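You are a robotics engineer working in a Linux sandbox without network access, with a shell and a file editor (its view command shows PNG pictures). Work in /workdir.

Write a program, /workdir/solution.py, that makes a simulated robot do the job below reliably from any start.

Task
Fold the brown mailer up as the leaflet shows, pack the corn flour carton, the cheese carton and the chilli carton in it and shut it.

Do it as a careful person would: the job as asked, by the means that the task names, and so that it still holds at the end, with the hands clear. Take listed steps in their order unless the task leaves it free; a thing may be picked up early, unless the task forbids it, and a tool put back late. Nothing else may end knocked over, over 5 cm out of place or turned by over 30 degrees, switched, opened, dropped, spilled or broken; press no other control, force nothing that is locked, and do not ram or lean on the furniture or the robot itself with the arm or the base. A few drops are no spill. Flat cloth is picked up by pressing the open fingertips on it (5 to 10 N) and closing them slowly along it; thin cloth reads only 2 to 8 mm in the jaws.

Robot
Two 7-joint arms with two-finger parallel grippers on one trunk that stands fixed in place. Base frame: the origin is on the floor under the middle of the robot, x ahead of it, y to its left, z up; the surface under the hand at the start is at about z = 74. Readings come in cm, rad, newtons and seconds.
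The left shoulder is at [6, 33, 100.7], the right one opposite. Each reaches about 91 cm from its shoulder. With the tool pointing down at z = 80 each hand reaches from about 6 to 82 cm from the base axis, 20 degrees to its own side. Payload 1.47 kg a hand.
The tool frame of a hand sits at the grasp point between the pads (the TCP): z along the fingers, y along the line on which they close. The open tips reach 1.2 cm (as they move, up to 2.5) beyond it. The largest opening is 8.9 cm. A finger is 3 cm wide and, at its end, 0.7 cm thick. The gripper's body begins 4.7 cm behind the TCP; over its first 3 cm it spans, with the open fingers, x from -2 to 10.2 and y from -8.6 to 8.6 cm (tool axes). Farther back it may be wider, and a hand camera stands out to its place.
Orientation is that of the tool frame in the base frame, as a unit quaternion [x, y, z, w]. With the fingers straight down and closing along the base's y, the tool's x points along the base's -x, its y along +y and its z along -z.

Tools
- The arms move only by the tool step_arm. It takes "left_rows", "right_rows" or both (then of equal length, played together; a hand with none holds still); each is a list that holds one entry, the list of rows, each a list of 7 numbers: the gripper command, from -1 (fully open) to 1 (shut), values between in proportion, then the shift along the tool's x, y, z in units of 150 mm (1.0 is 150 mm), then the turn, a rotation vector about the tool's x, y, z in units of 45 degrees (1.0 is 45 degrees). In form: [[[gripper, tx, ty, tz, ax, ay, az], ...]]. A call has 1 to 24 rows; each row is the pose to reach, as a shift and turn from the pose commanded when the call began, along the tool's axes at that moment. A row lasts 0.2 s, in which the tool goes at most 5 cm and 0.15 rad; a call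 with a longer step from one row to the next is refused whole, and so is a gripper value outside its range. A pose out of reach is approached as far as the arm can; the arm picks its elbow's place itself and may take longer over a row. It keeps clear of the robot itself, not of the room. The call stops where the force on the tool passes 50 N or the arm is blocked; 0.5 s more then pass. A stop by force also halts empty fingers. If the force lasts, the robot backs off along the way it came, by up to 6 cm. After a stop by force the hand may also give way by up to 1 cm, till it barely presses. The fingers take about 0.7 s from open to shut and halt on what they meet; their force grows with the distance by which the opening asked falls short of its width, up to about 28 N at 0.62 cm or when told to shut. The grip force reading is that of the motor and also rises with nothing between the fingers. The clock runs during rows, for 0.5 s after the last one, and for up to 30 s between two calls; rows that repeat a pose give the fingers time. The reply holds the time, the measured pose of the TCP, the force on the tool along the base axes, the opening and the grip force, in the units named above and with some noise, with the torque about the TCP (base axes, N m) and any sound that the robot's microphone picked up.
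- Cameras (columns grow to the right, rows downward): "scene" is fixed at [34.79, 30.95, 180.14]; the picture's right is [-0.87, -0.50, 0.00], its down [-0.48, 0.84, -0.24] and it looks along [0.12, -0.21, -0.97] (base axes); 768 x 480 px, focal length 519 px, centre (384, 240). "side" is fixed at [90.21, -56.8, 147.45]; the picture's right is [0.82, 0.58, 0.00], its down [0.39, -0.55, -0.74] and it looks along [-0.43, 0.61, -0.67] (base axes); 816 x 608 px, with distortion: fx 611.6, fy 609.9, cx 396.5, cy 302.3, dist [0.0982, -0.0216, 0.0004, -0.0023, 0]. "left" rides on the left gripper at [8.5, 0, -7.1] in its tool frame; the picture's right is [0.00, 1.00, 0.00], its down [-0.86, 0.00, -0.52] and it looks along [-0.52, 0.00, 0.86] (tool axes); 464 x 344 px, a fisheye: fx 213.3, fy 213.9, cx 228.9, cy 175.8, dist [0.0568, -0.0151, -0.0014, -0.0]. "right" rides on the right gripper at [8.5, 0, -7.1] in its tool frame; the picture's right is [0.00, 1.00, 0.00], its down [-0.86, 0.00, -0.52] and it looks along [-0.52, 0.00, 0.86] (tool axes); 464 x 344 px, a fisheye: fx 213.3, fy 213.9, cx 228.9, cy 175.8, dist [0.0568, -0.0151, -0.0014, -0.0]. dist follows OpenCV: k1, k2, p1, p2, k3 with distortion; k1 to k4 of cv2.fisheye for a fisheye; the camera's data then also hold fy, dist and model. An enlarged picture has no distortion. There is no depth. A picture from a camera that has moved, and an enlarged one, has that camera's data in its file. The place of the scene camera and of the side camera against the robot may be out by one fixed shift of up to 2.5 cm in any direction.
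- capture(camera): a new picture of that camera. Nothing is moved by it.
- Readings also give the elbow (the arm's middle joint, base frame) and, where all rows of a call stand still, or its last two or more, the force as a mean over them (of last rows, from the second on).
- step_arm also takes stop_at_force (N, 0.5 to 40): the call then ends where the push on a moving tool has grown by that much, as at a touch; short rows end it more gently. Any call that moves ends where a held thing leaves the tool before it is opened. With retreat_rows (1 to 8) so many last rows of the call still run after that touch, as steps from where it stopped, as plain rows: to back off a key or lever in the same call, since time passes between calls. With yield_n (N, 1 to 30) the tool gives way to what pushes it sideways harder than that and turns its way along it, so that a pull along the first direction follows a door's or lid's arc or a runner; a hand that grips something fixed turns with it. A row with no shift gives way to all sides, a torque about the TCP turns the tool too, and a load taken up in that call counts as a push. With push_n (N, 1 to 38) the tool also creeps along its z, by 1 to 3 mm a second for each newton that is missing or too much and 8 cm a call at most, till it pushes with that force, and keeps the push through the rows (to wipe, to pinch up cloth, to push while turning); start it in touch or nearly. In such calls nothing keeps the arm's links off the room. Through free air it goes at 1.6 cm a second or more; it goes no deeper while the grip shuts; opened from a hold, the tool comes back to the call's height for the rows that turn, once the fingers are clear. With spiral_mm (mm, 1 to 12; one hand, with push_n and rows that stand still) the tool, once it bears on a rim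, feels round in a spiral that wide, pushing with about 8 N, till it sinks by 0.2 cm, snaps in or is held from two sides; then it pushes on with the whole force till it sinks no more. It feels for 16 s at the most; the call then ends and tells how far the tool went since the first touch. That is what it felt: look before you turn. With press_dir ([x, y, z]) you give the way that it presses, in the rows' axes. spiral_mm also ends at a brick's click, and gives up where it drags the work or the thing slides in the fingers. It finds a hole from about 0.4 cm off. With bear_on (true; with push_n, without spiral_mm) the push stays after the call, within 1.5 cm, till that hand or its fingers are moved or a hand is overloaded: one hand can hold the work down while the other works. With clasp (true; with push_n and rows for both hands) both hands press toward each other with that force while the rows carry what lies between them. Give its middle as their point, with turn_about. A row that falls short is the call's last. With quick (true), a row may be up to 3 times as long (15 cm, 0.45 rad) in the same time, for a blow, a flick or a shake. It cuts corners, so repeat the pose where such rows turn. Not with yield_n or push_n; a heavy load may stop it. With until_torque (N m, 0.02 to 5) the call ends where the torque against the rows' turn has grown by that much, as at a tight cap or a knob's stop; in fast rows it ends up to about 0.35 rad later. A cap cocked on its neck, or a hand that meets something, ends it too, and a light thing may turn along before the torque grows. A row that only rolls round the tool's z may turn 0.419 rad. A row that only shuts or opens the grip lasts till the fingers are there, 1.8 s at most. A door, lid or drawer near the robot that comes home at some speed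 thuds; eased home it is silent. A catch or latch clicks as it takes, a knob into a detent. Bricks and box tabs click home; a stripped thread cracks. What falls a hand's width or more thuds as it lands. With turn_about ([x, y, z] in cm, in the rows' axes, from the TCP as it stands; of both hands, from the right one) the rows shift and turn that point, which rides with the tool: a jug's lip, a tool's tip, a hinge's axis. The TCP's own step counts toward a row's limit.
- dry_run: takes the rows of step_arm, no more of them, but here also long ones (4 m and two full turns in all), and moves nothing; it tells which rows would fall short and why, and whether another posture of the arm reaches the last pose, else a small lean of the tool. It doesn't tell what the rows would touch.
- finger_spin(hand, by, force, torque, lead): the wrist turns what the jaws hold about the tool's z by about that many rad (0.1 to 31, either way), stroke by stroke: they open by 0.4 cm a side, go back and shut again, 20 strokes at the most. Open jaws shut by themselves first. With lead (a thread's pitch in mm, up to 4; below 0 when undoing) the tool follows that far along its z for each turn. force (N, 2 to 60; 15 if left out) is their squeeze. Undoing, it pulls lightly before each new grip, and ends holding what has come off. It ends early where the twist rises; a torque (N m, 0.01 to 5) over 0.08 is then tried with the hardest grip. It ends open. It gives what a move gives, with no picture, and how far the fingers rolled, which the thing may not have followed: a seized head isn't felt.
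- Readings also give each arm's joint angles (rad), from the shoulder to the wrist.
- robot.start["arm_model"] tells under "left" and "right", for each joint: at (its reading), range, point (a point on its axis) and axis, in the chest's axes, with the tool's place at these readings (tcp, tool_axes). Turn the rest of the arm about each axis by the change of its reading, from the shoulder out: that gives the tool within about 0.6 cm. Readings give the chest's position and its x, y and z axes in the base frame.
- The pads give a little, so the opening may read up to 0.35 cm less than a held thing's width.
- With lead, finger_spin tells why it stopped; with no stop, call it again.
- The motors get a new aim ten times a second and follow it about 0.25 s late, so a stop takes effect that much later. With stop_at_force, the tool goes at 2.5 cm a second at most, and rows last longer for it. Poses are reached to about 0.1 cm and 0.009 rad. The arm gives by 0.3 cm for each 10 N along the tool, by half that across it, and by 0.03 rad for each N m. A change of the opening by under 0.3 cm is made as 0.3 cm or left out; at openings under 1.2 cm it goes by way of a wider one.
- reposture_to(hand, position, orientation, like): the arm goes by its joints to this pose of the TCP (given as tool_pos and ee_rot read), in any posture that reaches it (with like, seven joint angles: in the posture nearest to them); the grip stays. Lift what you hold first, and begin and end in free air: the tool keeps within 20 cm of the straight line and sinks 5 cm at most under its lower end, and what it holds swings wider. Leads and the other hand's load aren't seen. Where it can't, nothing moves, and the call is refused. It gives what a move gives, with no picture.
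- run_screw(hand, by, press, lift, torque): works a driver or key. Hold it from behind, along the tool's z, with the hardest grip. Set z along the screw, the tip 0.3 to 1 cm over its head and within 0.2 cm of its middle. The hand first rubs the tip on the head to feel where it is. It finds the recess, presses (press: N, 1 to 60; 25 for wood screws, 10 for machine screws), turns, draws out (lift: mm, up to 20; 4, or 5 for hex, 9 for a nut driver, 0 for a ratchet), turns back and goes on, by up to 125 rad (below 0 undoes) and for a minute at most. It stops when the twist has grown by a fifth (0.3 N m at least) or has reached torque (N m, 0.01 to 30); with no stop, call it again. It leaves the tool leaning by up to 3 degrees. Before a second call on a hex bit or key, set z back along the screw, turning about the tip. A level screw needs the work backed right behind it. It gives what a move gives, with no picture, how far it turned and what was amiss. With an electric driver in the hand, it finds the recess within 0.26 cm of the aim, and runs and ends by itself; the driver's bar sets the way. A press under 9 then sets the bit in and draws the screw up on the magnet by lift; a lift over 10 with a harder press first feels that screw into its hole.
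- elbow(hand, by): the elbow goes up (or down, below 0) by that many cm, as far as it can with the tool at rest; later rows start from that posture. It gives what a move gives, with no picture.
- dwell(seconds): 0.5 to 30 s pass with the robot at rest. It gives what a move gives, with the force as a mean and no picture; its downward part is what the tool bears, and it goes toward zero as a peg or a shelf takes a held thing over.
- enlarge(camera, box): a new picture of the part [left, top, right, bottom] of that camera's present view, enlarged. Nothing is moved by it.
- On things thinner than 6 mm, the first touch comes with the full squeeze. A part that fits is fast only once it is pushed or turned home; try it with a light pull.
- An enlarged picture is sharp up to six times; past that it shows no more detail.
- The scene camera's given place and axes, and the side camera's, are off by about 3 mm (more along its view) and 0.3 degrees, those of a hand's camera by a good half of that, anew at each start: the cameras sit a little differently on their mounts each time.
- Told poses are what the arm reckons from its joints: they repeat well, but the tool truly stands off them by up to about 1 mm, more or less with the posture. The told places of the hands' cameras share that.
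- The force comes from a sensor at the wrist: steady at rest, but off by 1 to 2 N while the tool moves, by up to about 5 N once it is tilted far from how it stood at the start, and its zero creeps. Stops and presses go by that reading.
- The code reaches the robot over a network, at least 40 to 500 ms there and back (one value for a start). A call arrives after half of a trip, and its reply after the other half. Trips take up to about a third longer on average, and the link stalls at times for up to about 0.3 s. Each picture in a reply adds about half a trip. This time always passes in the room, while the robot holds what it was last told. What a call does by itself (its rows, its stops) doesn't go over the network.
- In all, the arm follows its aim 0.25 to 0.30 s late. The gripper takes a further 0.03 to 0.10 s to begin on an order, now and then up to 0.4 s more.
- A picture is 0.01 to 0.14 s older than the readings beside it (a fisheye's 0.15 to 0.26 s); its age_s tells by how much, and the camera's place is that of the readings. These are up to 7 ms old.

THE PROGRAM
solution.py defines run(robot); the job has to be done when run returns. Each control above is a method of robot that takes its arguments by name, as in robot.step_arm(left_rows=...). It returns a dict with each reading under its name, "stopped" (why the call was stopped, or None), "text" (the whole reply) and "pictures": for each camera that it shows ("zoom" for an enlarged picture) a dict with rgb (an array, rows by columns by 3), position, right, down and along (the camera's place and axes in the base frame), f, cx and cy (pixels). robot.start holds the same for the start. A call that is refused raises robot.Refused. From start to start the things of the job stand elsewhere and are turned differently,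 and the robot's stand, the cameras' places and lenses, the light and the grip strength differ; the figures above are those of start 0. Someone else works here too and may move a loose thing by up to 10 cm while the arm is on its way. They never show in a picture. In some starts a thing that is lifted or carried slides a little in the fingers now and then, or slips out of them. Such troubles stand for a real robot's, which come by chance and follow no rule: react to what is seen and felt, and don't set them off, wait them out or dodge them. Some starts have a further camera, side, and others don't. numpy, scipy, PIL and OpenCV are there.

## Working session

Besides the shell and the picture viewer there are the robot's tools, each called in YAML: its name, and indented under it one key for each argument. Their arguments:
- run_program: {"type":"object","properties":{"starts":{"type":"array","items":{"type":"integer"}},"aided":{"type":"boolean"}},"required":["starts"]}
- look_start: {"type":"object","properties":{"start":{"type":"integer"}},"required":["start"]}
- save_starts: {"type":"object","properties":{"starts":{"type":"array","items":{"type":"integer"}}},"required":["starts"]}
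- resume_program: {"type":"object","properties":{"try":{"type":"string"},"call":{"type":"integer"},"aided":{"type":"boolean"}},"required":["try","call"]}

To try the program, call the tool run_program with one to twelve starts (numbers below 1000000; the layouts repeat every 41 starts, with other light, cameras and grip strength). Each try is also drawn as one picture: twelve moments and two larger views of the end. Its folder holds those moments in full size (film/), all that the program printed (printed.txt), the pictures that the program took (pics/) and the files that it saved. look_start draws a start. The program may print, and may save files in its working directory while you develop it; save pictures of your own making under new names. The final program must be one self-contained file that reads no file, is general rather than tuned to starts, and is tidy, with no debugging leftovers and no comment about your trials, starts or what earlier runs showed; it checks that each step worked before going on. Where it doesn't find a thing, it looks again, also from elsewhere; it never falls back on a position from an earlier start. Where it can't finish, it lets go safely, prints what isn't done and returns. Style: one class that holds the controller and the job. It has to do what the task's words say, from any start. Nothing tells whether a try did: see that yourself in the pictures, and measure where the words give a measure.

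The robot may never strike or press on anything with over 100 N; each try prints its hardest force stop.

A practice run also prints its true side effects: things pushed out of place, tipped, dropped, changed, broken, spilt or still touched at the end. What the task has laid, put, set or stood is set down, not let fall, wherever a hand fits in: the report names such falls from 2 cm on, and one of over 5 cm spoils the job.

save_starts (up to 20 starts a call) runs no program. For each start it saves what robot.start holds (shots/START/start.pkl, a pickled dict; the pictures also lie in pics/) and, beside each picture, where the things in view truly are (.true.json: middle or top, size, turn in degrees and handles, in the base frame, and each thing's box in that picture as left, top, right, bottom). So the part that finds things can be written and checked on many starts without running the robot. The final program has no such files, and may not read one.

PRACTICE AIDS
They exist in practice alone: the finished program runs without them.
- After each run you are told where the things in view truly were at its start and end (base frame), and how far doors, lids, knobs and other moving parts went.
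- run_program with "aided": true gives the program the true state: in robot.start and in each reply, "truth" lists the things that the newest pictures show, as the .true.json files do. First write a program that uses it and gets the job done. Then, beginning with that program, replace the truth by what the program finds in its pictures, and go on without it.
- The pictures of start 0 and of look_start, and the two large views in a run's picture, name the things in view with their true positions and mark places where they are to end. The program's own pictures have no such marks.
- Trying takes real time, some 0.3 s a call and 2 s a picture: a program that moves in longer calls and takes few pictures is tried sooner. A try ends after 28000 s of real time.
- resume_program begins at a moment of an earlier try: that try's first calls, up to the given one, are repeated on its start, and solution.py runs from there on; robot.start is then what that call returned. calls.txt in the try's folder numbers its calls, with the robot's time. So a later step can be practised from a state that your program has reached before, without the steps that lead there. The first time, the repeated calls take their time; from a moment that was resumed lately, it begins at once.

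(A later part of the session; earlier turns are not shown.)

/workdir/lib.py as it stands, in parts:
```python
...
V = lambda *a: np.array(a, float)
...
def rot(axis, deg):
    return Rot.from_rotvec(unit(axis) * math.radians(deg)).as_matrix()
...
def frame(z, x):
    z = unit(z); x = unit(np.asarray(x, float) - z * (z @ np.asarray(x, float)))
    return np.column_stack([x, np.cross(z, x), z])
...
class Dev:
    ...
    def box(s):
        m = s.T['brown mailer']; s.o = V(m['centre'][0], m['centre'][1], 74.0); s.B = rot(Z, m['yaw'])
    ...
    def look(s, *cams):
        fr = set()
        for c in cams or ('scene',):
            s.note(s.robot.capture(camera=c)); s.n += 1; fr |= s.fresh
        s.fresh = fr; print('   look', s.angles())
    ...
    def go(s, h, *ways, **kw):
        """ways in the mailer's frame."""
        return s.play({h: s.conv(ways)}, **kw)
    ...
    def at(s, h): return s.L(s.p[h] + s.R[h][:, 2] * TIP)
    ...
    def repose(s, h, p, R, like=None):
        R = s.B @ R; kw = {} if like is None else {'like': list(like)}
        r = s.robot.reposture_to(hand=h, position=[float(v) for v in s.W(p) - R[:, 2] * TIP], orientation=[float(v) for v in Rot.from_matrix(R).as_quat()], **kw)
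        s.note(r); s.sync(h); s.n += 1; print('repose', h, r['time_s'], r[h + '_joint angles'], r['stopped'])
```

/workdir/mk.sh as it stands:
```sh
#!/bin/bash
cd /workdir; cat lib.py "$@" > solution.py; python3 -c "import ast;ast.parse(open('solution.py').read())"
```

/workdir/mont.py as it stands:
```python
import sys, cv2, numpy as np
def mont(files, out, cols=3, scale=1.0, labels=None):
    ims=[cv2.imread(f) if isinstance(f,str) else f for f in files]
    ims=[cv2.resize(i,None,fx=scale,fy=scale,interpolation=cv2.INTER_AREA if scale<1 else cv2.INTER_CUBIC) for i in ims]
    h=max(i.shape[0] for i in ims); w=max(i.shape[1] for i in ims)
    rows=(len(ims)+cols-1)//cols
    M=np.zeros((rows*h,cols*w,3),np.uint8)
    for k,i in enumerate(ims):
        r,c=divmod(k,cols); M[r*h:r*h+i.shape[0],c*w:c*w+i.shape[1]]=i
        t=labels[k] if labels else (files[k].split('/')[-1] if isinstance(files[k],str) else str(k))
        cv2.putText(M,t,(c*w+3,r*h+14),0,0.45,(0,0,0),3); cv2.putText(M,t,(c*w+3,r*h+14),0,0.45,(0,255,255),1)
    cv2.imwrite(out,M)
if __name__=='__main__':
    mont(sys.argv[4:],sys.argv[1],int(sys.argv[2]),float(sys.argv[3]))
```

```bash
cd /workdir; d=$(ls -d runs/* | tail -1); cat $d/log.txt; python3 mont.py v/a.png 4 0.5 $d/pics/*side.png
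```

```text
#3 bear t=5.9 l:[-2.92  0.05 -1.03] F[-3.6 -4.9 17. ] w8.93 r:[20.03 -0.06  8.04] F[ 0.   0.1 -0.1] w8.9   
#5 table t=9.1 l:[-2.92  0.05 -1.04] F[-4.2 -5.4 19. ] w8.93 r:[20.26 -0.11 -0.92] F[-0.2 -0.1  0.5] w8.9 stopped in row 5 (right hand): the force on the tool changed by as much as   
#6 in 24.40 t=10.6 l:[-2.92  0.05 -1.04] F[-4.  -5.4 19. ] w8.93 r:[19.88  0.07 -0.94] F[-0.1  0.   0.7] w8.9   
#7 in 24.30 t=12.1 l:[-2.91  0.06 -1.04] F[-3.9 -5.4 18.9] w8.93 r:[19.9   0.06 -0.94] F[ 0.1 -0.3  0.7] w8.9   
#8 in 24.20 t=13.7 l:[-2.9   0.06 -1.04] F[-4.  -5.3 18.7] w8.93 r:[19.78  0.08 -0.93] F[ 1.8 -0.  -0.2] w8.9   
#9 in 24.10 t=15.2 l:[-2.89  0.07 -1.04] F[-3.9 -5.3 18.7] w8.93 r:[19.78  0.09 -0.93] F[ 2.9 -0.5  0. ] w8.9   
#10 in 24.00 t=16.7 l:[-2.89  0.07 -1.04] F[-4.  -5.1 18.7] w8.93 r:[19.77  0.09 -0.93] F[ 4.2 -0.  -0.1] w8.9   
#11 2 t=18.2 l:[-2.89  0.07 -1.04] F[-4.  -5.1 18.8] w8.93 r:[19.75  0.13 -0.53] F[ 5.4 -0.1 -0.1] w8.9   
#12 4 t=19.8 l:[-2.89  0.07 -1.04] F[-4.  -5.1 18.7] w8.93 r:[19.73  0.14 -0.1 ] F[ 4.9 -0.2  0. ] w8.9   
#13 7 t=21.3 l:[-2.9   0.07 -1.04] F[-4.  -5.1 18.7] w8.93 r:[19.64  0.1   0.63] F[ 4.4 -0.1  0.1] w8.9   
#14 10 t=22.8 l:[-2.9   0.08 -1.04] F[-3.9 -5.2 18.7] w8.93 r:[19.51  0.1   1.34] F[3.9 0.1 0.3] w8.9   
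   look M[43.6, 8.6, 74.1] y-77.0 t0 RIW=5 ROW=5 RWT=5
#16 15 t=24.8 l:[-2.9   0.08 -1.04] F[-3.9 -5.  18.6] w8.93 r:[19.22  0.12  2.53] F[3.3 0.2 0. ] w8.9   
#17 20 t=26.5 l:[-2.9   0.08 -1.04] F[-4.  -5.1 18.8] w8.93 r:[18.83  0.08  3.54] F[2.8 0.2 0. ] w8.9   
   look M[43.6, 8.6, 74.1] y-77.0 t0 RIW=8 ROW=11 RWT=9
#19 25 t=28.6 l:[-2.9   0.08 -1.04] F[-3.7 -4.9 18.5] w8.93 r:[18.3   0.09  4.66] F[-0.  -0.2 -0.4] w8.9   
#20 30 t=30.3 l:[-2.9   0.09 -1.04] F[-3.6 -5.  18.5] w8.93 r:[17.76  0.06  5.65] F[-0.1  0.1 -0.4] w8.9   
   look M[43.6, 8.6, 74.1] y-77.0 t0 ROW=0 RWT=-1
#22 35 t=32.3 l:[-2.9   0.09 -1.04] F[-3.6 -4.9 18.5] w8.93 r:[17.13  0.13  6.64] F[ 0.1 -0.1  0.1] w8.9   
#23 40 t=34.0 l:[-2.89  0.09 -1.04] F[-3.6 -4.9 18.4] w8.93 r:[16.42  0.08  7.61] F[0.1 0.1 0. ] w8.9   
   look M[43.6, 8.6, 74.1] y-77.0 t0 ROW=0 RWT=-1
#25 rel t=36.0 l:[-2.89  0.09 -1.04] F[-3.4 -5.  18.3] w8.93 r:[22.42  0.03 10.59] F[ 0.2 -0.4 -0.2] w8.9   
   look M[43.6, 8.6, 74.1] y-77.0 t0 ROW=0 RWT=-1
   look M[43.6, 8.6, 74.1] y-77.0 t0 ROW=0 RWT=-1
```

```bash
cd /workdir
cat > e2.py <<'E'
def run(robot):
    s = Dev(robot); s.box()
    D = frame(-Z, -Y)
    s.go('right', ((8, -22, 12), D, 1))
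    s.go('left', ((0, 7, 5), D, -1))
    s.go('left', ((0, 7, -.3),))
    s.go('left', (None,), hold=10, push_n=12, tag='press')
    for i in range(3):
        d = V(44, 10, 74) - s.o
        if np.linalg.norm(d) < .6: break
        s.go('left', (s.at('left') + s.B.T @ d,), speed=4, push_n=12, tag='drag')
        s.look('side'); s.box()
    s.go('left', (s.at('left') + Z * 3,))
    s.go('left', ((-1, 3, 2), rot(X, -20) @ D), ((-1, 3, 0),))
    s.go('left', (None,), hold=10, push_n=25, bear_on=True, tag='bear')
    s.look('side'); s.box()
    R = rot(X, 30) @ D
    lead = rot(X, 30) @ V(0, 1.5, .1)
    x = 4
    s.go('right', (V(x, -15, 3) - lead, R), (V(x, -15, -1) - lead, R), (V(x, -11.8, -1) - lead, R), hold=3, tag='under')
    def on(a, r): 
        a = math.radians(a); return V(x, -6.4 - r * math.cos(a) - .15 * math.sin(a), .15 + r * math.sin(a) - .15 * math.cos(a)) - lead
    cur = 0
    for a in (5, 10, 15, 20, 30, 45, -1, 60, 75, 90, 30, 105, 120, 50, 135, 150, 70):
        n = max(1, abs(a - cur) // 10)
        r = s.go('right', *[(on(cur + (a - cur) * i / n, 5.4), rot(X, 30 + 0 * max(0, cur + (a - cur) * i / n)) @ D) for i in range(1, n + 1)], speed=6, hold=3, tag=str(a))
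        if a < cur or a in (20, 45, 90, 120, 150): s.look('side')
        cur = a
    robot.dwell(seconds=30); s.look('side')
E
./mk.sh e2.py
```

```text
(no output)
```

run_program:
  starts: [6]
  aided: true

```text
start 6: the program ran to its end; ended at 85 s after 41 calls; force stops 0; side effects: tb box is still touched; picture: runs/014_start6/film.png
truly, at the start (base frame, cm): brown mailer middle [51.4, 10.6, 74.1], turned -93.0 degrees; corn flour carton middle [52.4, 47.3, 75.0], turned 92.0 degrees; brown mailer inside top [51.8, 10.6, 74.3], turned -93.0 degrees; cheese carton middle [47.2, -25.0, 74.9], turned 36.0 degrees; chilli carton middle [69.6, -19.0, 74.9], turned -163.0 degrees; brown mailer right inner wall middle [50.3, -10.6, 74.1], turned to 0.0 degrees (shut 90.0, open 0.0); brown mailer right wall top middle [50.5, -7.1, 74.1], turned to 0.0 degrees (shut 90.0, open 0.0); brown mailer left front ear middle [42.6, 24.4, 74.1], turned to -0.0 degrees (shut 90.0, open 0.0); brown mailer right outer wall middle [50.7, -3.5, 74.1], turned to 0.0 degrees (shut 90.0, open 0.0); brown mailer right back ear middle [60.2, -3.3, 74.1], turned to 0.0 degrees (shut 90.0, open 0.0); brown mailer left outer wall middle [52.2, 24.7, 74.1], turned to 0.0 degrees (shut 90.0, open 0.0); brown mailer left wall top middle [52.4, 28.2, 74.1], turned to 0.0 degrees (shut 90.0, open 0.0); brown mailer left inner wall middle [52.6, 31.8, 74.1], turned to 0.0 degrees (shut 90.0, open 0.0); brown mailer front wall middle [41.8, 11.1, 74.1], turned to 0.0 degrees (shut 90.0, open 0.0); brown mailer right front ear middle [41.2, -2.3, 74.1], turned to -0.0 degrees (shut 90.0, open 0.0); brown mailer right lid wing middle [70.0, -2.6, 74.1], turned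 to 0.0 degrees (shut 90.0, open 0.0)
truly, at the end (base frame, cm): brown mailer middle [44.3, 9.7, 74.1], turned -92.0 degrees; corn flour carton middle [52.4, 47.3, 75.0], turned 92.0 degrees; brown mailer inside top [44.7, 9.7, 74.3], turned -92.0 degrees; cheese carton middle [47.2, -25.0, 74.9], turned 36.0 degrees; chilli carton middle [69.6, -19.0, 74.9], turned -163.0 degrees; brown mailer back wall middle [54.0, 9.4, 74.1], turned to 0.0 degrees (shut 90.0, open 0.0); brown mailer front wall middle [37.1, 10.0, 77.3], turned to 75.0 degrees (shut 90.0, open 0.0); brown mailer right front ear middle [36.5, -3.3, 77.1], turned to -2.2 degrees (shut 90.0, open 0.0); brown mailer left back ear middle [54.3, 22.7, 74.2], turned to 0.1 degrees (shut 90.0, open 0.0); brown mailer left outer wall middle [44.8, 23.8, 74.2], turned to 0.0 degrees (shut 90.0, open 0.0); brown mailer lid middle [63.4, 9.0, 74.1], turned to -0.0 degrees (shut 90.0, open 0.0); brown mailer right back ear middle [53.3, -4.0, 74.2], turned to 0.0 degrees (shut 90.0, open 0.0); brown mailer right outer wall middle [43.8, -4.3, 74.2], turned to 0.0 degrees (shut 90.0, open 0.0); brown mailer left front ear middle [37.5, 23.4, 77.1], turned to -2.2 degrees (shut 90.0, open 0.0); brown mailer left wall top middle [45.0, 27.4, 74.2], turned to -0.0 degrees (shut 90.0, open 0.0); brown mailer left lid wing middle [64.0, 21.1, 74.2], turned to 0.0 degrees (shut 90.0, open 0.0)
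truly, parts that move: brown mailer right inner wall turns from 90 (shut) to 0 (open) degrees: 0 at the start, 0 to 0 on the way, 0 at the end; brown mailer right wall top turns from 90 (shut) to 0 (open) degrees: 0 at the start, 0 to 0 on the way, -0 at the end; brown mailer left front ear turns from 90 (shut) to 0 (open) degrees: -0 at the start, -15.8 to -0 on the way, -2.2 at the end; brown mailer right outer wall turns from 90 (shut) to 0 (open) degrees: 0 at the start, 0 to 1.8 on the way, 0 at the end; brown mailer right back ear turns from 90 (shut) to 0 (open) degrees: 0 at the start, 0 to 0 on the way, 0 at the end; brown mailer left outer wall turns from 90 (shut) to 0 (open) degrees: 0 at the start, 0 to 1.9 on the way, 0 at the end; brown mailer left wall top turns from 90 (shut) to 0 (open) degrees: 0 at the start, 0 to 0 on the way, -0 at the end; brown mailer left inner wall turns from 90 (shut) to 0 (open) degrees: 0 at the start, 0 to 0 on the way, 0 at the end
```

```bash
cd /workdir; d=$(ls -d runs/* | tail -1); cat $d/log.txt; python3 mont.py v/a.png 4 0.5 $d/pics/*side.png
```

```text
#4 press t=8.9 l:[ 0.06  7.19 -1.02] F[-1.6 -4.5 11.5] w8.91 r:[  8.   -21.96  12.02] F[-0.   0.1 -0.3]   
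#5 drag t=11.5 l:[ 1.03  0.31 -1.21] F[-0.3  3.8  9.7] w9.13 r:[  7.99 -21.94  12.02] F[-0.   0.2 -0.4]   
   look M[44.9, 9.9, 74.1] y-93.0 t0 
#7 drag t=12.6 l:[ 0.01  5.86 -1.24] F[-0.2  4.3 10.1] w9.13 r:[  6.96 -15.5   12.02] F[-0.   0.3 -0.3]   
   look M[44.1, 9.9, 74.2] y-93.0 t0 
#9  t=13.6 l:[-0.16  5.93  0.77] F[ 0.2 -0.3  0. ] w8.89 r:[  6.92 -14.68  12.02] F[-0.1  0.1 -0.3] stopped in row 1 (left hand): the held thing left the tool; the commanded p  
#11 bear t=17.7 l:[-1.    2.93 -0.54] F[-4.  -4.1 27.7] w8.91 r:[  6.92 -14.72  12.03] F[-0.   0.2 -0.2]   
   look M[43.9, 9.9, 74.1] y-93.0 t0 
#13 under t=20.2 l:[-0.98  3.2  -0.52] F[-3.9 -1.7 26.3] w8.91 r:[  3.98 -13.36  -1.9 ] F[-0.2 -4.4 -0.5]   
#14 5 t=21.8 l:[-0.97  3.23 -0.48] F[-3.6 -2.6 28.8] w8.91 r:[  3.99 -13.27  -0.44] F[-0.1 -2.9 -2.5]   
#15 10 t=23.2 l:[-0.98  3.27 -0.46] F[-3.8 -2.6 28.7] w8.91 r:[  4.05 -13.2   -0.05] F[-0.3 -2.7 -2.6]   
#16 15 t=24.6 l:[-0.97  3.29 -0.43] F[-3.9 -2.8 29.4] w8.91 r:[  4.04 -13.15   0.45] F[-0.1 -2.7 -3.1]   
#17 20 t=26.0 l:[-0.96  3.29 -0.41] F[-3.8 -2.7 28.7] w8.91 r:[  4.05 -13.05   0.89] F[ 0.3 -3.9 -2.6]   
   look M[44.1, 9.8, 74.7] y-92.0 t5 BW=5 FW=10 LOW=1 ROW=1
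#19 30 t=27.5 l:[-0.96  3.3  -0.36] F[-3.8 -2.6 28.5] w8.91 r:[  4.11 -12.86   1.76] F[ 0.9 -6.4 -1.9]   
#20 45 t=29.1 l:[-0.94  3.58 -0.31] F[-2.9  1.6 27.1] w8.91 r:[  4.06 -12.26   2.88] F[ 2.5 -9.7 -1.2]   
   look M[44.4, 9.8, 75.2] y-92.0 t10 BW=10 FW=15 LOW=2 ROW=2
#22 -1 t=31.2 l:[-0.94  3.52 -0.55] F[-2.1  3.3 23.6] w8.91 r:[  4.01 -13.11  -0.89] F[ 0.2 -0.9 -1.8]   
   look M[44.3, 9.8, 74.2] y-92.0 t0 FW=8 LOW=1 ROW=1
#24 60 t=33.8 l:[-0.94  3.53 -0.47] F[-2.2  2.6 25.2] w8.91 r:[  3.93 -10.85   3.96] F[-0.1 -4.7 -1.2]   
#25 75 t=35.4 l:[-0.94  3.53 -0.5 ] F[-2.2  2.9 24.4] w8.91 r:[ 3.9  -9.49  4.56] F[-0.9 -4.9 -1.2]   
#26 90 t=37.0 l:[-0.91  3.53 -0.52] F[-2.   3.1 23.8] w8.91 r:[ 3.9  -8.09  4.76] F[-1.1 -3.3 -1.9]   
   look M[44.3, 9.8, 74.2] y-92.0 t1 BW=1 FW=81 LOW=1 ROW=1
#28 30 t=39.5 l:[-0.91  3.53 -0.54] F[-2.4  2.3 25.8] w8.91 r:[  3.97 -12.41   1.93] F[ 0.1  0.7 -0.5]   
   look M[44.3, 9.8, 74.1] y-92.0 t0 FW=40 LOW=1 ROW=1
#30 105 t=42.2 l:[-0.91  3.53 -0.54] F[-2.3  2.4 25.6] w8.91 r:[ 3.86 -6.54  4.76] F[-1.3 -3.7  0.9]   
#31 120 t=43.8 l:[-0.9   3.53 -0.54] F[-2.2  2.4 25.6] w8.91 r:[ 3.84 -5.16  4.35] F[-0.3 -2.5  3.1]   
   look M[44.3, 9.8, 74.1] y-92.0 t0 FW=114 LOW=1 ROW=1
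#33 50 t=46.5 l:[-0.9   3.53 -0.54] F[-2.3  2.2 25.7] w8.91 r:[  4.04 -11.28   3.39] F[-0.   0.1 -0.5]   
   look M[44.3, 9.8, 74.1] y-92.0 t0 FW=58 LOW=1 ROW=1
#35 135 t=49.4 l:[-0.9   3.53 -0.54] F[-2.2  2.4 25.7] w8.91 r:[ 3.97 -3.93  3.42] F[-1.3 -1.8  2.5]   
#36 150 t=51.0 l:[-0.9   3.53 -0.54] F[-2.1  2.6 25.5] w8.91 r:[ 3.95 -3.15  2.61] F[ 1.8 -4.2  8.5]   
   look M[44.3, 9.8, 74.1] y-92.0 t0 FW=142 LFE=-16 RFE=-16
#38 70 t=53.9 l:[-0.9   3.53 -0.54] F[-2.2  2.3 25.8] w8.91 r:[ 4.03 -9.66  4.39] F[-0.   0.5 -0.4]   
   look M[44.3, 9.8, 74.1] y-92.0 t0 FW=75 LFE=-2 RFE=-2
   look M[44.3, 9.7, 74.1] y-92.0 t0 FW=75 LFE=-2 RFE=-2
```

```bash
cd /workdir
cat > e2.py <<'E'
def run(robot):
    s = Dev(robot); s.box()
    D = frame(-Z, -Y)
    F = frame(-Z, X)
    s.go('left', ((-5.5, 0, 8), rot(Y, 0) @ D, -1))
    s.repose('right', (14, -9, 15), F)
    s.go('left', ((-5.5, 0, -.3),))
    s.go('left', (None,), hold=10, push_n=25, bear_on=True, tag='bear')
    R = rot(X, 3.5) @ F
    lead = rot(X, 3.5) @ V(0, -4.45, 1.25)
    x = 8.5
    s.go('right', (V(x, -13.5, 2) - lead, R), (V(x, -13.5, .5) - lead,), hold=1)
    s.go('right', (V(x, -13.5, -.5) - lead,), speed=1, stop_at_force=2, tag='table')
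    z0 = s.at('right')[2] - .03
    y = -13.0
    f0 = s.F('right')
    while y < -12.2:
        s.go('right', (V(x, y - lead[1], z0),), hold=3, tag='in %.2f' % y); y += .15
        if (s.F('right') - f0)[1] < -3.5: break
    p = s.at('right'); Lr = 6.45
    def arc(a):
        e = min(a, 10) * .03; a = math.radians(a)
        return p + V(0, Lr - (Lr - e) * math.cos(a), (Lr - e) * math.sin(a))
    for a in (3, 6, 10, 15, 20, 25, 30, 35, 40, 45, 50):
        s.go('right', (arc(a),), hold=3, speed=5, tag=str(a))
    s.look('side')
    s.go('right', (arc(50) + V(0, -4, 3),), hold=1)
    s.look('side')
E
./mk.sh e2.py
```

```text
(no output)
```

run_program:
  starts: [11]
  aided: true

```text
start 11: the program ran to its end; ended at 40 s after 24 calls; force stops 0; side effects: tb box is still touched; picture: runs/015_start11/film.png
truly, at the start (base frame, cm): brown mailer middle [43.5, 8.6, 74.1], turned -77.0 degrees; corn flour carton middle [60.3, 38.4, 75.0], turned 141.0 degrees; brown mailer inside top [43.9, 8.7, 74.3], turned -77.0 degrees; cheese carton middle [49.1, -24.3, 74.9], turned -29.0 degrees; chilli carton middle [32.9, -24.1, 74.9], turned 76.0 degrees; brown mailer left outer wall middle [40.3, 22.4, 74.1], turned to 0.0 degrees (shut 90.0, open 0.0); brown mailer right inner wall middle [48.3, -12.1, 74.1], turned to 0.0 degrees (shut 90.0, open 0.0); brown mailer left wall top middle [39.5, 25.9, 74.1], turned to 0.0 degrees (shut 90.0, open 0.0); brown mailer left back ear middle [49.8, 23.8, 74.1], turned to 0.0 degrees (shut 90.0, open 0.0); brown mailer right wall top middle [47.5, -8.6, 74.1], turned to 0.0 degrees (shut 90.0, open 0.0); brown mailer left front ear middle [31.2, 19.5, 74.1], turned to -0.0 degrees (shut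 90.0, open 0.0); brown mailer left inner wall middle [38.7, 29.3, 74.1], turned to 0.0 degrees (shut 90.0, open 0.0); brown mailer right outer wall middle [46.7, -5.1, 74.1], turned to 0.0 degrees (shut 90.0, open 0.0); brown mailer back wall middle [52.9, 10.8, 74.1], turned to -0.0 degrees (shut 90.0, open 0.0); brown mailer right front ear middle [37.2, -6.5, 74.1], turned to -0.0 degrees (shut 90.0, open 0.0); brown mailer front wall middle [34.1, 6.5, 74.1], turned to 0.0 degrees (shut 90.0, open 0.0)
truly, at the end (base frame, cm): brown mailer middle [43.7, 8.6, 74.1], turned -77.0 degrees; corn flour carton middle [60.3, 38.4, 75.0], turned 141.0 degrees; brown mailer inside top [44.1, 8.7, 74.3], turned -77.0 degrees; cheese carton middle [49.1, -24.3, 74.9], turned -29.0 degrees; chilli carton middle [32.9, -24.1, 74.9], turned 76.0 degrees; brown mailer left outer wall middle [40.5, 22.3, 74.2], turned to 0.0 degrees (shut 90.0, open 0.0); brown mailer right front ear middle [37.6, -6.6, 74.2], turned to 0.0 degrees (shut 90.0, open 0.0); brown mailer back wall middle [53.1, 10.8, 74.1], turned to 0.0 degrees (shut 90.0, open 0.0); brown mailer front wall middle [34.4, 6.4, 74.2], turned to 1.0 degrees (shut 90.0, open 0.0); brown mailer left wall top middle [39.6, 25.8, 74.2], turned to -0.0 degrees (shut 90.0, open 0.0); brown mailer left back ear middle [49.9, 23.8, 74.2], turned to 0.0 degrees (shut 90.0, open 0.0); brown mailer left front ear middle [31.4, 19.4, 74.2], turned to 0.0 degrees (shut 90.0, open 0.0); brown mailer right outer wall middle [47.0, -5.1, 74.1], turned to -0.0 degrees (shut 90.0, open 0.0); brown mailer left inner wall middle [38.8, 29.2, 74.2], turned to -0.0 degrees (shut 90.0, open 0.0); brown mailer right wall top middle [47.9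, -8.6, 74.1], turned to -0.0 degrees (shut 90.0, open 0.0); brown mailer right inner wall middle [48.7, -12.0, 74.1], turned to 0.0 degrees (shut 90.0, open 0.0)
truly, parts that move: brown mailer left outer wall turns from 90 (shut) to 0 (open) degrees: 0 at the start, 0 to 0 on the way, 0 at the end; brown mailer right inner wall turns from 90 (shut) to 0 (open) degrees: 0 at the start, 0 to 0 on the way, 0 at the end; brown mailer left wall top turns from 90 (shut) to 0 (open) degrees: 0 at the start, 0 to 0 on the way, -0 at the end; brown mailer left back ear turns from 90 (shut) to 0 (open) degrees: 0 at the start, 0 to 0 on the way, 0 at the end; brown mailer right wall top turns from 90 (shut) to 0 (open) degrees: 0 at the start, 0 to 0 on the way, -0 at the end; brown mailer left front ear turns from 90 (shut) to 0 (open) degrees: -0 at the start, -0 to -0 on the way, 0 at the end; brown mailer left inner wall turns from 90 (shut) to 0 (open) degrees: 0 at the start, 0 to 0 on the way, -0 at the end; brown mailer right outer wall turns from 90 (shut) to 0 (open) degrees: 0 at the start, 0 to 0 on the way, -0 at the end
```

```bash
cd /workdir; d=$(ls -d runs/* | tail -1); cat $d/log.txt; python3 mont.py v/a.png 4 0.5 $d/pics/*side.png
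```

```text
repose right 7.0 [-0.791, -0.674, 1.314, 2.293, 0.721, 1.162, 1.461] None
#4 bear t=11.2 l:[-5.38  0.07 -1.04] F[-3.9 -6.9 23.6] w8.96 r:[14.   -9.02 15.01] F[ 0.1 -0.1 -0.1] w8.9   
#6 table t=14.8 l:[-5.37  0.07 -1.05] F[-4.4 -7.5 25.6] w8.96 r:[ 8.48 -9.03 -0.99] F[-0.1 -0.1  0. ] w8.9 stopped in row 5 (right hand): the force on the tool changed by as much as   
#7 in -13.00 t=16.3 l:[-5.37  0.08 -1.05] F[-4.4 -7.4 25.6] w8.96 r:[ 8.52 -8.51 -1.  ] F[ 0.8 -1.   1.9] w8.9   
#8 in -12.85 t=17.8 l:[-5.37  0.08 -1.05] F[-4.3 -7.4 25.7] w8.96 r:[ 8.53 -8.3  -0.96] F[-0.  -0.2 -0.1] w8.9   
#9 in -12.70 t=19.3 l:[-5.37  0.08 -1.05] F[-4.3 -7.2 25.5] w8.96 r:[ 8.51 -8.28 -0.99] F[ 1.3 -3.4  2.9] w8.9   
#10 in -12.55 t=20.9 l:[-5.36  0.18 -1.06] F[-4.6 -5.5 24.9] w8.96 r:[ 8.58 -8.16 -1.01] F[ 1.3 -3.9  1.5] w8.9   
#11 3 t=22.4 l:[-5.36  0.21 -1.07] F[-4.3 -5.1 24.6] w8.96 r:[ 8.59 -8.11 -0.83] F[ 1.7 -3.6 -0.8] w8.9   
#12 6 t=23.9 l:[-5.36  0.21 -1.08] F[-4.2 -4.7 24.6] w8.96 r:[ 8.49 -7.82 -0.35] F[0. 0. 0.] w8.9   
#13 10 t=25.4 l:[-5.36  0.21 -1.08] F[-4.1 -4.7 24.5] w8.96 r:[ 8.49 -7.68  0.07] F[-0.2 -0.1  0. ] w8.9   
#14 15 t=26.9 l:[-5.36  0.21 -1.08] F[-4.3 -4.7 24.5] w8.96 r:[ 8.53 -7.5   0.6 ] F[ 0.1 -0.   0.2] w8.9   
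#15 20 t=28.5 l:[-5.36  0.21 -1.08] F[-4.1 -4.6 24.3] w8.96 r:[ 8.5  -7.31  1.09] F[-0.  -0.1 -0.4] w8.9   
#16 25 t=30.0 l:[-5.36  0.21 -1.08] F[-4.1 -4.6 24.3] w8.96 r:[ 8.46 -7.16  1.57] F[-0.   0.3 -0.4] w8.9   
#17 30 t=31.5 l:[-5.35  0.22 -1.08] F[-4.3 -4.7 24.5] w8.96 r:[ 8.5  -6.88  2.03] F[-0.  -0.2 -0.2] w8.9   
#18 35 t=33.0 l:[-5.35  0.22 -1.08] F[-4.2 -4.6 24.5] w8.96 r:[ 8.5  -6.6   2.48] F[-0.2 -0.3 -0.1] w8.9   
#19 40 t=34.6 l:[-5.35  0.22 -1.08] F[-4.3 -4.5 24.3] w8.96 r:[ 8.49 -6.31  2.92] F[-0.  -0.2  0.1] w8.9   
#20 45 t=36.1 l:[-5.35  0.22 -1.08] F[-4.2 -4.5 24.3] w8.96 r:[ 8.51 -5.88  3.35] F[-0.  -0.2 -0.1] w8.9   
#21 50 t=37.6 l:[-5.35  0.22 -1.08] F[-4.2 -4.6 24.3] w8.96 r:[ 8.5  -5.48  3.69] F[-0.3 -0.2  0.2] w8.9   
   look M[43.7, 8.6, 74.1] y-77.0 t0 FW=1
   look M[43.7, 8.6, 74.1] y-77.0 t0 FW=1
```

```bash
cd /workdir; ls; cat lib.py; cat e2.py; cat mk.sh; cat cam.py; cat mont.py
```

```text
cam.py
e1.py
e2.py
lib.py
mk.sh
mont.py
pics
runs
shots
solution.py
start0
v
import numpy as np, cv2, math, time, pickle
from scipy.spatial.transform import Rotation as Rot
np.set_printoptions(precision=2, suppress=True, linewidth=200)
V = lambda *a: np.array(a, float)
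def unit(v):
    v = np.asarray(v, float); return v / np.linalg.norm(v)
def rot(axis, deg):
    return Rot.from_rotvec(unit(axis) * math.radians(deg)).as_matrix()
X, Y, Z = np.eye(3)
def frame(z, x):
    z = unit(z); x = unit(np.asarray(x, float) - z * (z @ np.asarray(x, float)))
    return np.column_stack([x, np.cross(z, x), z])
TIP = 2.5
_LOG = open('log.txt', 'w', buffering=1)
_print = print
def print(*a): _print(*a, file=_LOG)
class Dev:
    def __init__(s, robot):
        s.robot = robot; s.r = robot.start; s.T = {}
        s.p, s.R, s.g = {}, {}, {}
        for h in ('left', 'right'):
            s.sync(h); w = s.r[h + '_width']; s.g[h] = 1.0 if w < 0.6 else s.grip(w)
        s.note(s.r); s.n = 0
    def grip(s, w): return float(np.clip(1 - 2 * w / 8.9, -1, 1))
    def sync(s, h):
        s.p[h] = np.array(s.r[h + '_tool_pos'], float); s.R[h] = Rot.from_quat(s.r[h + '_ee_rot']).as_matrix()
    def note(s, r):
        s.fresh = set()
        for t in r.get('truth') or []:
            s.T[t['name'].replace('brown mailer ', '')] = t; s.fresh.add(t['name'].replace('brown mailer ', ''))
        if 'left_tool_pos' in r: s.r = r
    def box(s):
        m = s.T['brown mailer']; s.o = V(m['centre'][0], m['centre'][1], 74.0); s.B = rot(Z, m['yaw'])
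    def W(s, p): return s.o + s.B @ np.asarray(p, float)
    def L(s, p): return s.B.T @ (np.asarray(p, float) - s.o)
    def angles(s):
        ab = lambda n: ''.join(w[0] for w in n.split()).upper()
        m = s.T['brown mailer']
        return f"M{m['centre']} y{m['yaw']} t{m['tilt']} " + ' '.join(f"{ab(n)}={t['now']:.0f}" for n, t in sorted(s.T.items()) if 'now' in t and n in s.fresh and abs(t['now'])>0.4)
    def look(s, *cams):
        fr = set()
        for c in cams or ('scene',):
            s.note(s.robot.capture(camera=c)); s.n += 1; fr |= s.fresh
        s.fresh = fr; print('   look', s.angles())
    def tip(s, h):
        R = Rot.from_quat(s.r[h + '_ee_rot']).as_matrix()
        return np.array(s.r[h + '_tool_pos']) + R[:, 2] * TIP
    def play(s, ways, speed=20.0, turn=0.13, hold=0, tag='', **opt):
        """ways: hand -> list of (tip position, R, grip); lists of equal length."""
        n = len(next(iter(ways.values()))); seq = {h: [] for h in ways}
        cur = {h: (s.p[h] + s.R[h][:, 2] * TIP, s.R[h], s.g[h]) for h in ways}
        for k in range(n):
            m = 1; nxt = {}
            for h in ways:
                p, R, g = ways[h][k]; p0, R0, g0 = cur[h]
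                nxt[h] = (p0 if p is None else np.asarray(p, float), R0 if R is None else R, g0 if g is None else g)
                a = Rot.from_matrix(R0.T @ nxt[h][1]).magnitude()
                m = max(m, math.ceil(np.linalg.norm(nxt[h][0] - p0) / min(speed * .2, 4.4) - 1e-6), math.ceil(a / turn - 1e-6))
            for h in ways:
                p0, R0, g0 = cur[h]; p, R, g = nxt[h]; w = Rot.from_matrix(R0.T @ R).as_rotvec()
                for i in range(1, m + 1):
                    Ri = R0 @ Rot.from_rotvec(w * i / m).as_matrix()
                    seq[h].append((p0 + (p - p0) * i / m - Ri[:, 2] * TIP, Ri, g0 + (g - g0) * i / m))
            cur = nxt
        for h in ways: seq[h] += [seq[h][-1]] * hold
        N = len(seq[h])
        for a in range(0, N, 24):
            kw = {}
            for h in ways:
                kw[h + '_rows'] = [[[float(g), *map(float, s.R[h].T @ (p - s.p[h]) / 15), *map(float, Rot.from_matrix(s.R[h].T @ R).as_rotvec() / (math.pi / 4))] for p, R, g in seq[h][a:a + 24]]]
            r = s.robot.step_arm(**kw, **opt); s.note(r); s.n += 1
            for h in ways:
                s.p[h], s.R[h], s.g[h] = seq[h][a:a + 24][-1]
                if r['stopped'] or 'push_n' in opt or 'yield_n' in opt: s.sync(h)
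                elif np.linalg.norm(s.p[h] - r[h + '_tool_pos']) > 1.0:
                    print('  !! short', h, s.p[h], r[h + '_tool_pos']); s.sync(h)
            if r['stopped']:
                s.sync('left'); s.sync('right'); break
        extra = [l for l in r['text'].split('\n') if not l.startswith(('left_', 'right_', 'chest', 'time_s', 'left joints', 'right joints', 'stopped'))]
        if tag or r['stopped'] or extra:
            print(f"#{s.n} {tag} t={r['time_s']}", *[f"{h[0]}:{s.L(s.tip(h))} F{(s.B.T @ r[h + "_force"]).round(1)}" + (f" w{r[h + "_width"]}" if r[h + "_width"] > .05 else "") for h in ("left", "right")], (r['stopped'] or '')[:75], extra or '', "")
        return r
    def go(s, h, *ways, **kw):
        """ways in the mailer's frame."""
        return s.play({h: s.conv(ways)}, **kw)
    def conv(s, ways):
        out = []
        for w in ways:
            w = tuple(w) + (None,) * (3 - len(w))
            out.append((None if w[0] is None else s.W(w[0]), None if w[1] is None else s.B @ w[1], w[2]))
        return out
    def both(s, l, r, **kw):
        return s.play({'left': s.conv(l), 'right': s.conv(r)}, **kw)
    def zoom(s, cam, P, half):
        c = s.robot.start['pictures'].get(cam) or s.robot.capture(camera=cam)['pictures'][cam]
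        d = np.asarray(P) - c['position']; z = d @ c['along']; u = c['cx'] + c['f'] * (d @ c['right']) / z; v = c['cy'] + c['f'] * (d @ c['down']) / z
        k = half * c['f'] / z; H, W_ = c['rgb'].shape[:2]
        r = s.robot.enlarge(camera=cam, box=[int(max(0, u - k * W_ / H)), int(max(0, v - k)), int(min(W_, u + k * W_ / H)), int(min(H, v + k))]); s.note(r); s.n += 1; return r
    def F(s, h): return s.B.T @ s.r[h + '_force']
    def at(s, h): return s.L(s.p[h] + s.R[h][:, 2] * TIP)
    def tooldir(s, h, d): return [float(v) for v in s.R[h].T @ s.B @ np.asarray(d, float)]
    def repose(s, h, p, R, like=None):
        R = s.B @ R; kw = {} if like is None else {'like': list(like)}
        r = s.robot.reposture_to(hand=h, position=[float(v) for v in s.W(p) - R[:, 2] * TIP], orientation=[float(v) for v in Rot.from_matrix(R).as_quat()], **kw)
        s.note(r); s.sync(h); s.n += 1; print('repose', h, r['time_s'], r[h + '_joint angles'], r['stopped'])
def run(robot):
    s = Dev(robot); s.box()
    D = frame(-Z, -Y)
    F = frame(-Z, X)
    s.go('left', ((-5.5, 0, 8), rot(Y, 0) @ D, -1))
    s.repose('right', (14, -9, 15), F)
    s.go('left', ((-5.5, 0, -.3),))
    s.go('left', (None,), hold=10, push_n=25, bear_on=True, tag='bear')
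    R = rot(X, 3.5) @ F
    lead = rot(X, 3.5) @ V(0, -4.45, 1.25)
    x = 8.5
    s.go('right', (V(x, -13.5, 2) - lead, R), (V(x, -13.5, .5) - lead,), hold=1)
    s.go('right', (V(x, -13.5, -.5) - lead,), speed=1, stop_at_force=2, tag='table')
    z0 = s.at('right')[2] - .03
    y = -13.0
    f0 = s.F('right')
    while y < -12.2:
        s.go('right', (V(x, y - lead[1], z0),), hold=3, tag='in %.2f' % y); y += .15
        if (s.F('right') - f0)[1] < -3.5: break
    p = s.at('right'); Lr = 6.45
    def arc(a):
        e = min(a, 10) * .03; a = math.radians(a)
        return p + V(0, Lr - (Lr - e) * math.cos(a), (Lr - e) * math.sin(a))
    for a in (3, 6, 10, 15, 20, 25, 30, 35, 40, 45, 50):
        s.go('right', (arc(a),), hold=3, speed=5, tag=str(a))
    s.look('side')
    s.go('right', (arc(50) + V(0, -4, 3),), hold=1)
    s.look('side')
#!/bin/bash
cd /workdir; cat lib.py "$@" > solution.py; python3 -c "import ast;ast.parse(open('solution.py').read())"
import numpy as np, cv2, json
def load(f):
    c=json.load(open(f.replace('.png','.json'))); c['rgb']=cv2.imread(f)[:,:,::-1].copy(); return c
def project(c,P):
    P=np.asarray(P,float); d=P-np.asarray(c['position'])
    x=d@np.asarray(c['right']); y=d@np.asarray(c['down']); z=d@np.asarray(c['along'])
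    k=c.get('dist'); fy=c.get('fy',c['f'])
    if c.get('model')=='fisheye':
        r=np.hypot(x,y)+1e-9; t=np.arctan2(r,z); t2=t*t
        s=t*(1+t2*(k[0]+t2*(k[1]+t2*(k[2]+t2*k[3]))))/r; u=x*s; v=y*s
    else:
        u=x/z; v=y/z
        if k is not None:
            r2=u*u+v*v; s=1+r2*(k[0]+r2*(k[1]+r2*k[4]))
            u,v=u*s+2*k[2]*u*v+k[3]*(r2+2*u*u), v*s+k[2]*(r2+2*v*v)+2*k[3]*u*v
    return np.stack([c['f']*u+c['cx'],fy*v+c['cy']],-1)
def ortho(c,x0,x1,y0,y1,z,ppc):
    # rows: x decreasing, cols: y decreasing
    xs=x1-(np.arange(int((x1-x0)*ppc))+.5)/ppc; ys=y1-(np.arange(int((y1-y0)*ppc))+.5)/ppc
    X,Y=np.meshgrid(xs,ys,indexing='ij'); uv=project(c,np.stack([X,Y,np.full_like(X,z)],-1)).astype(np.float32)
    return cv2.remap(c['rgb'],uv[...,0],uv[...,1],cv2.INTER_LINEAR)
import sys, cv2, numpy as np
def mont(files, out, cols=3, scale=1.0, labels=None):
    ims=[cv2.imread(f) if isinstance(f,str) else f for f in files]
    ims=[cv2.resize(i,None,fx=scale,fy=scale,interpolation=cv2.INTER_AREA if scale<1 else cv2.INTER_CUBIC) for i in ims]
    h=max(i.shape[0] for i in ims); w=max(i.shape[1] for i in ims)
    rows=(len(ims)+cols-1)//cols
    M=np.zeros((rows*h,cols*w,3),np.uint8)
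    for k,i in enumerate(ims):
        r,c=divmod(k,cols); M[r*h:r*h+i.shape[0],c*w:c*w+i.shape[1]]=i
        t=labels[k] if labels else (files[k].split('/')[-1] if isinstance(files[k],str) else str(k))
        cv2.putText(M,t,(c*w+3,r*h+14),0,0.45,(0,0,0),3); cv2.putText(M,t,(c*w+3,r*h+14),0,0.45,(0,255,255),1)
    cv2.imwrite(out,M)
if __name__=='__main__':
    mont(sys.argv[4:],sys.argv[1],int(sys.argv[2]),float(sys.argv[3]))
```

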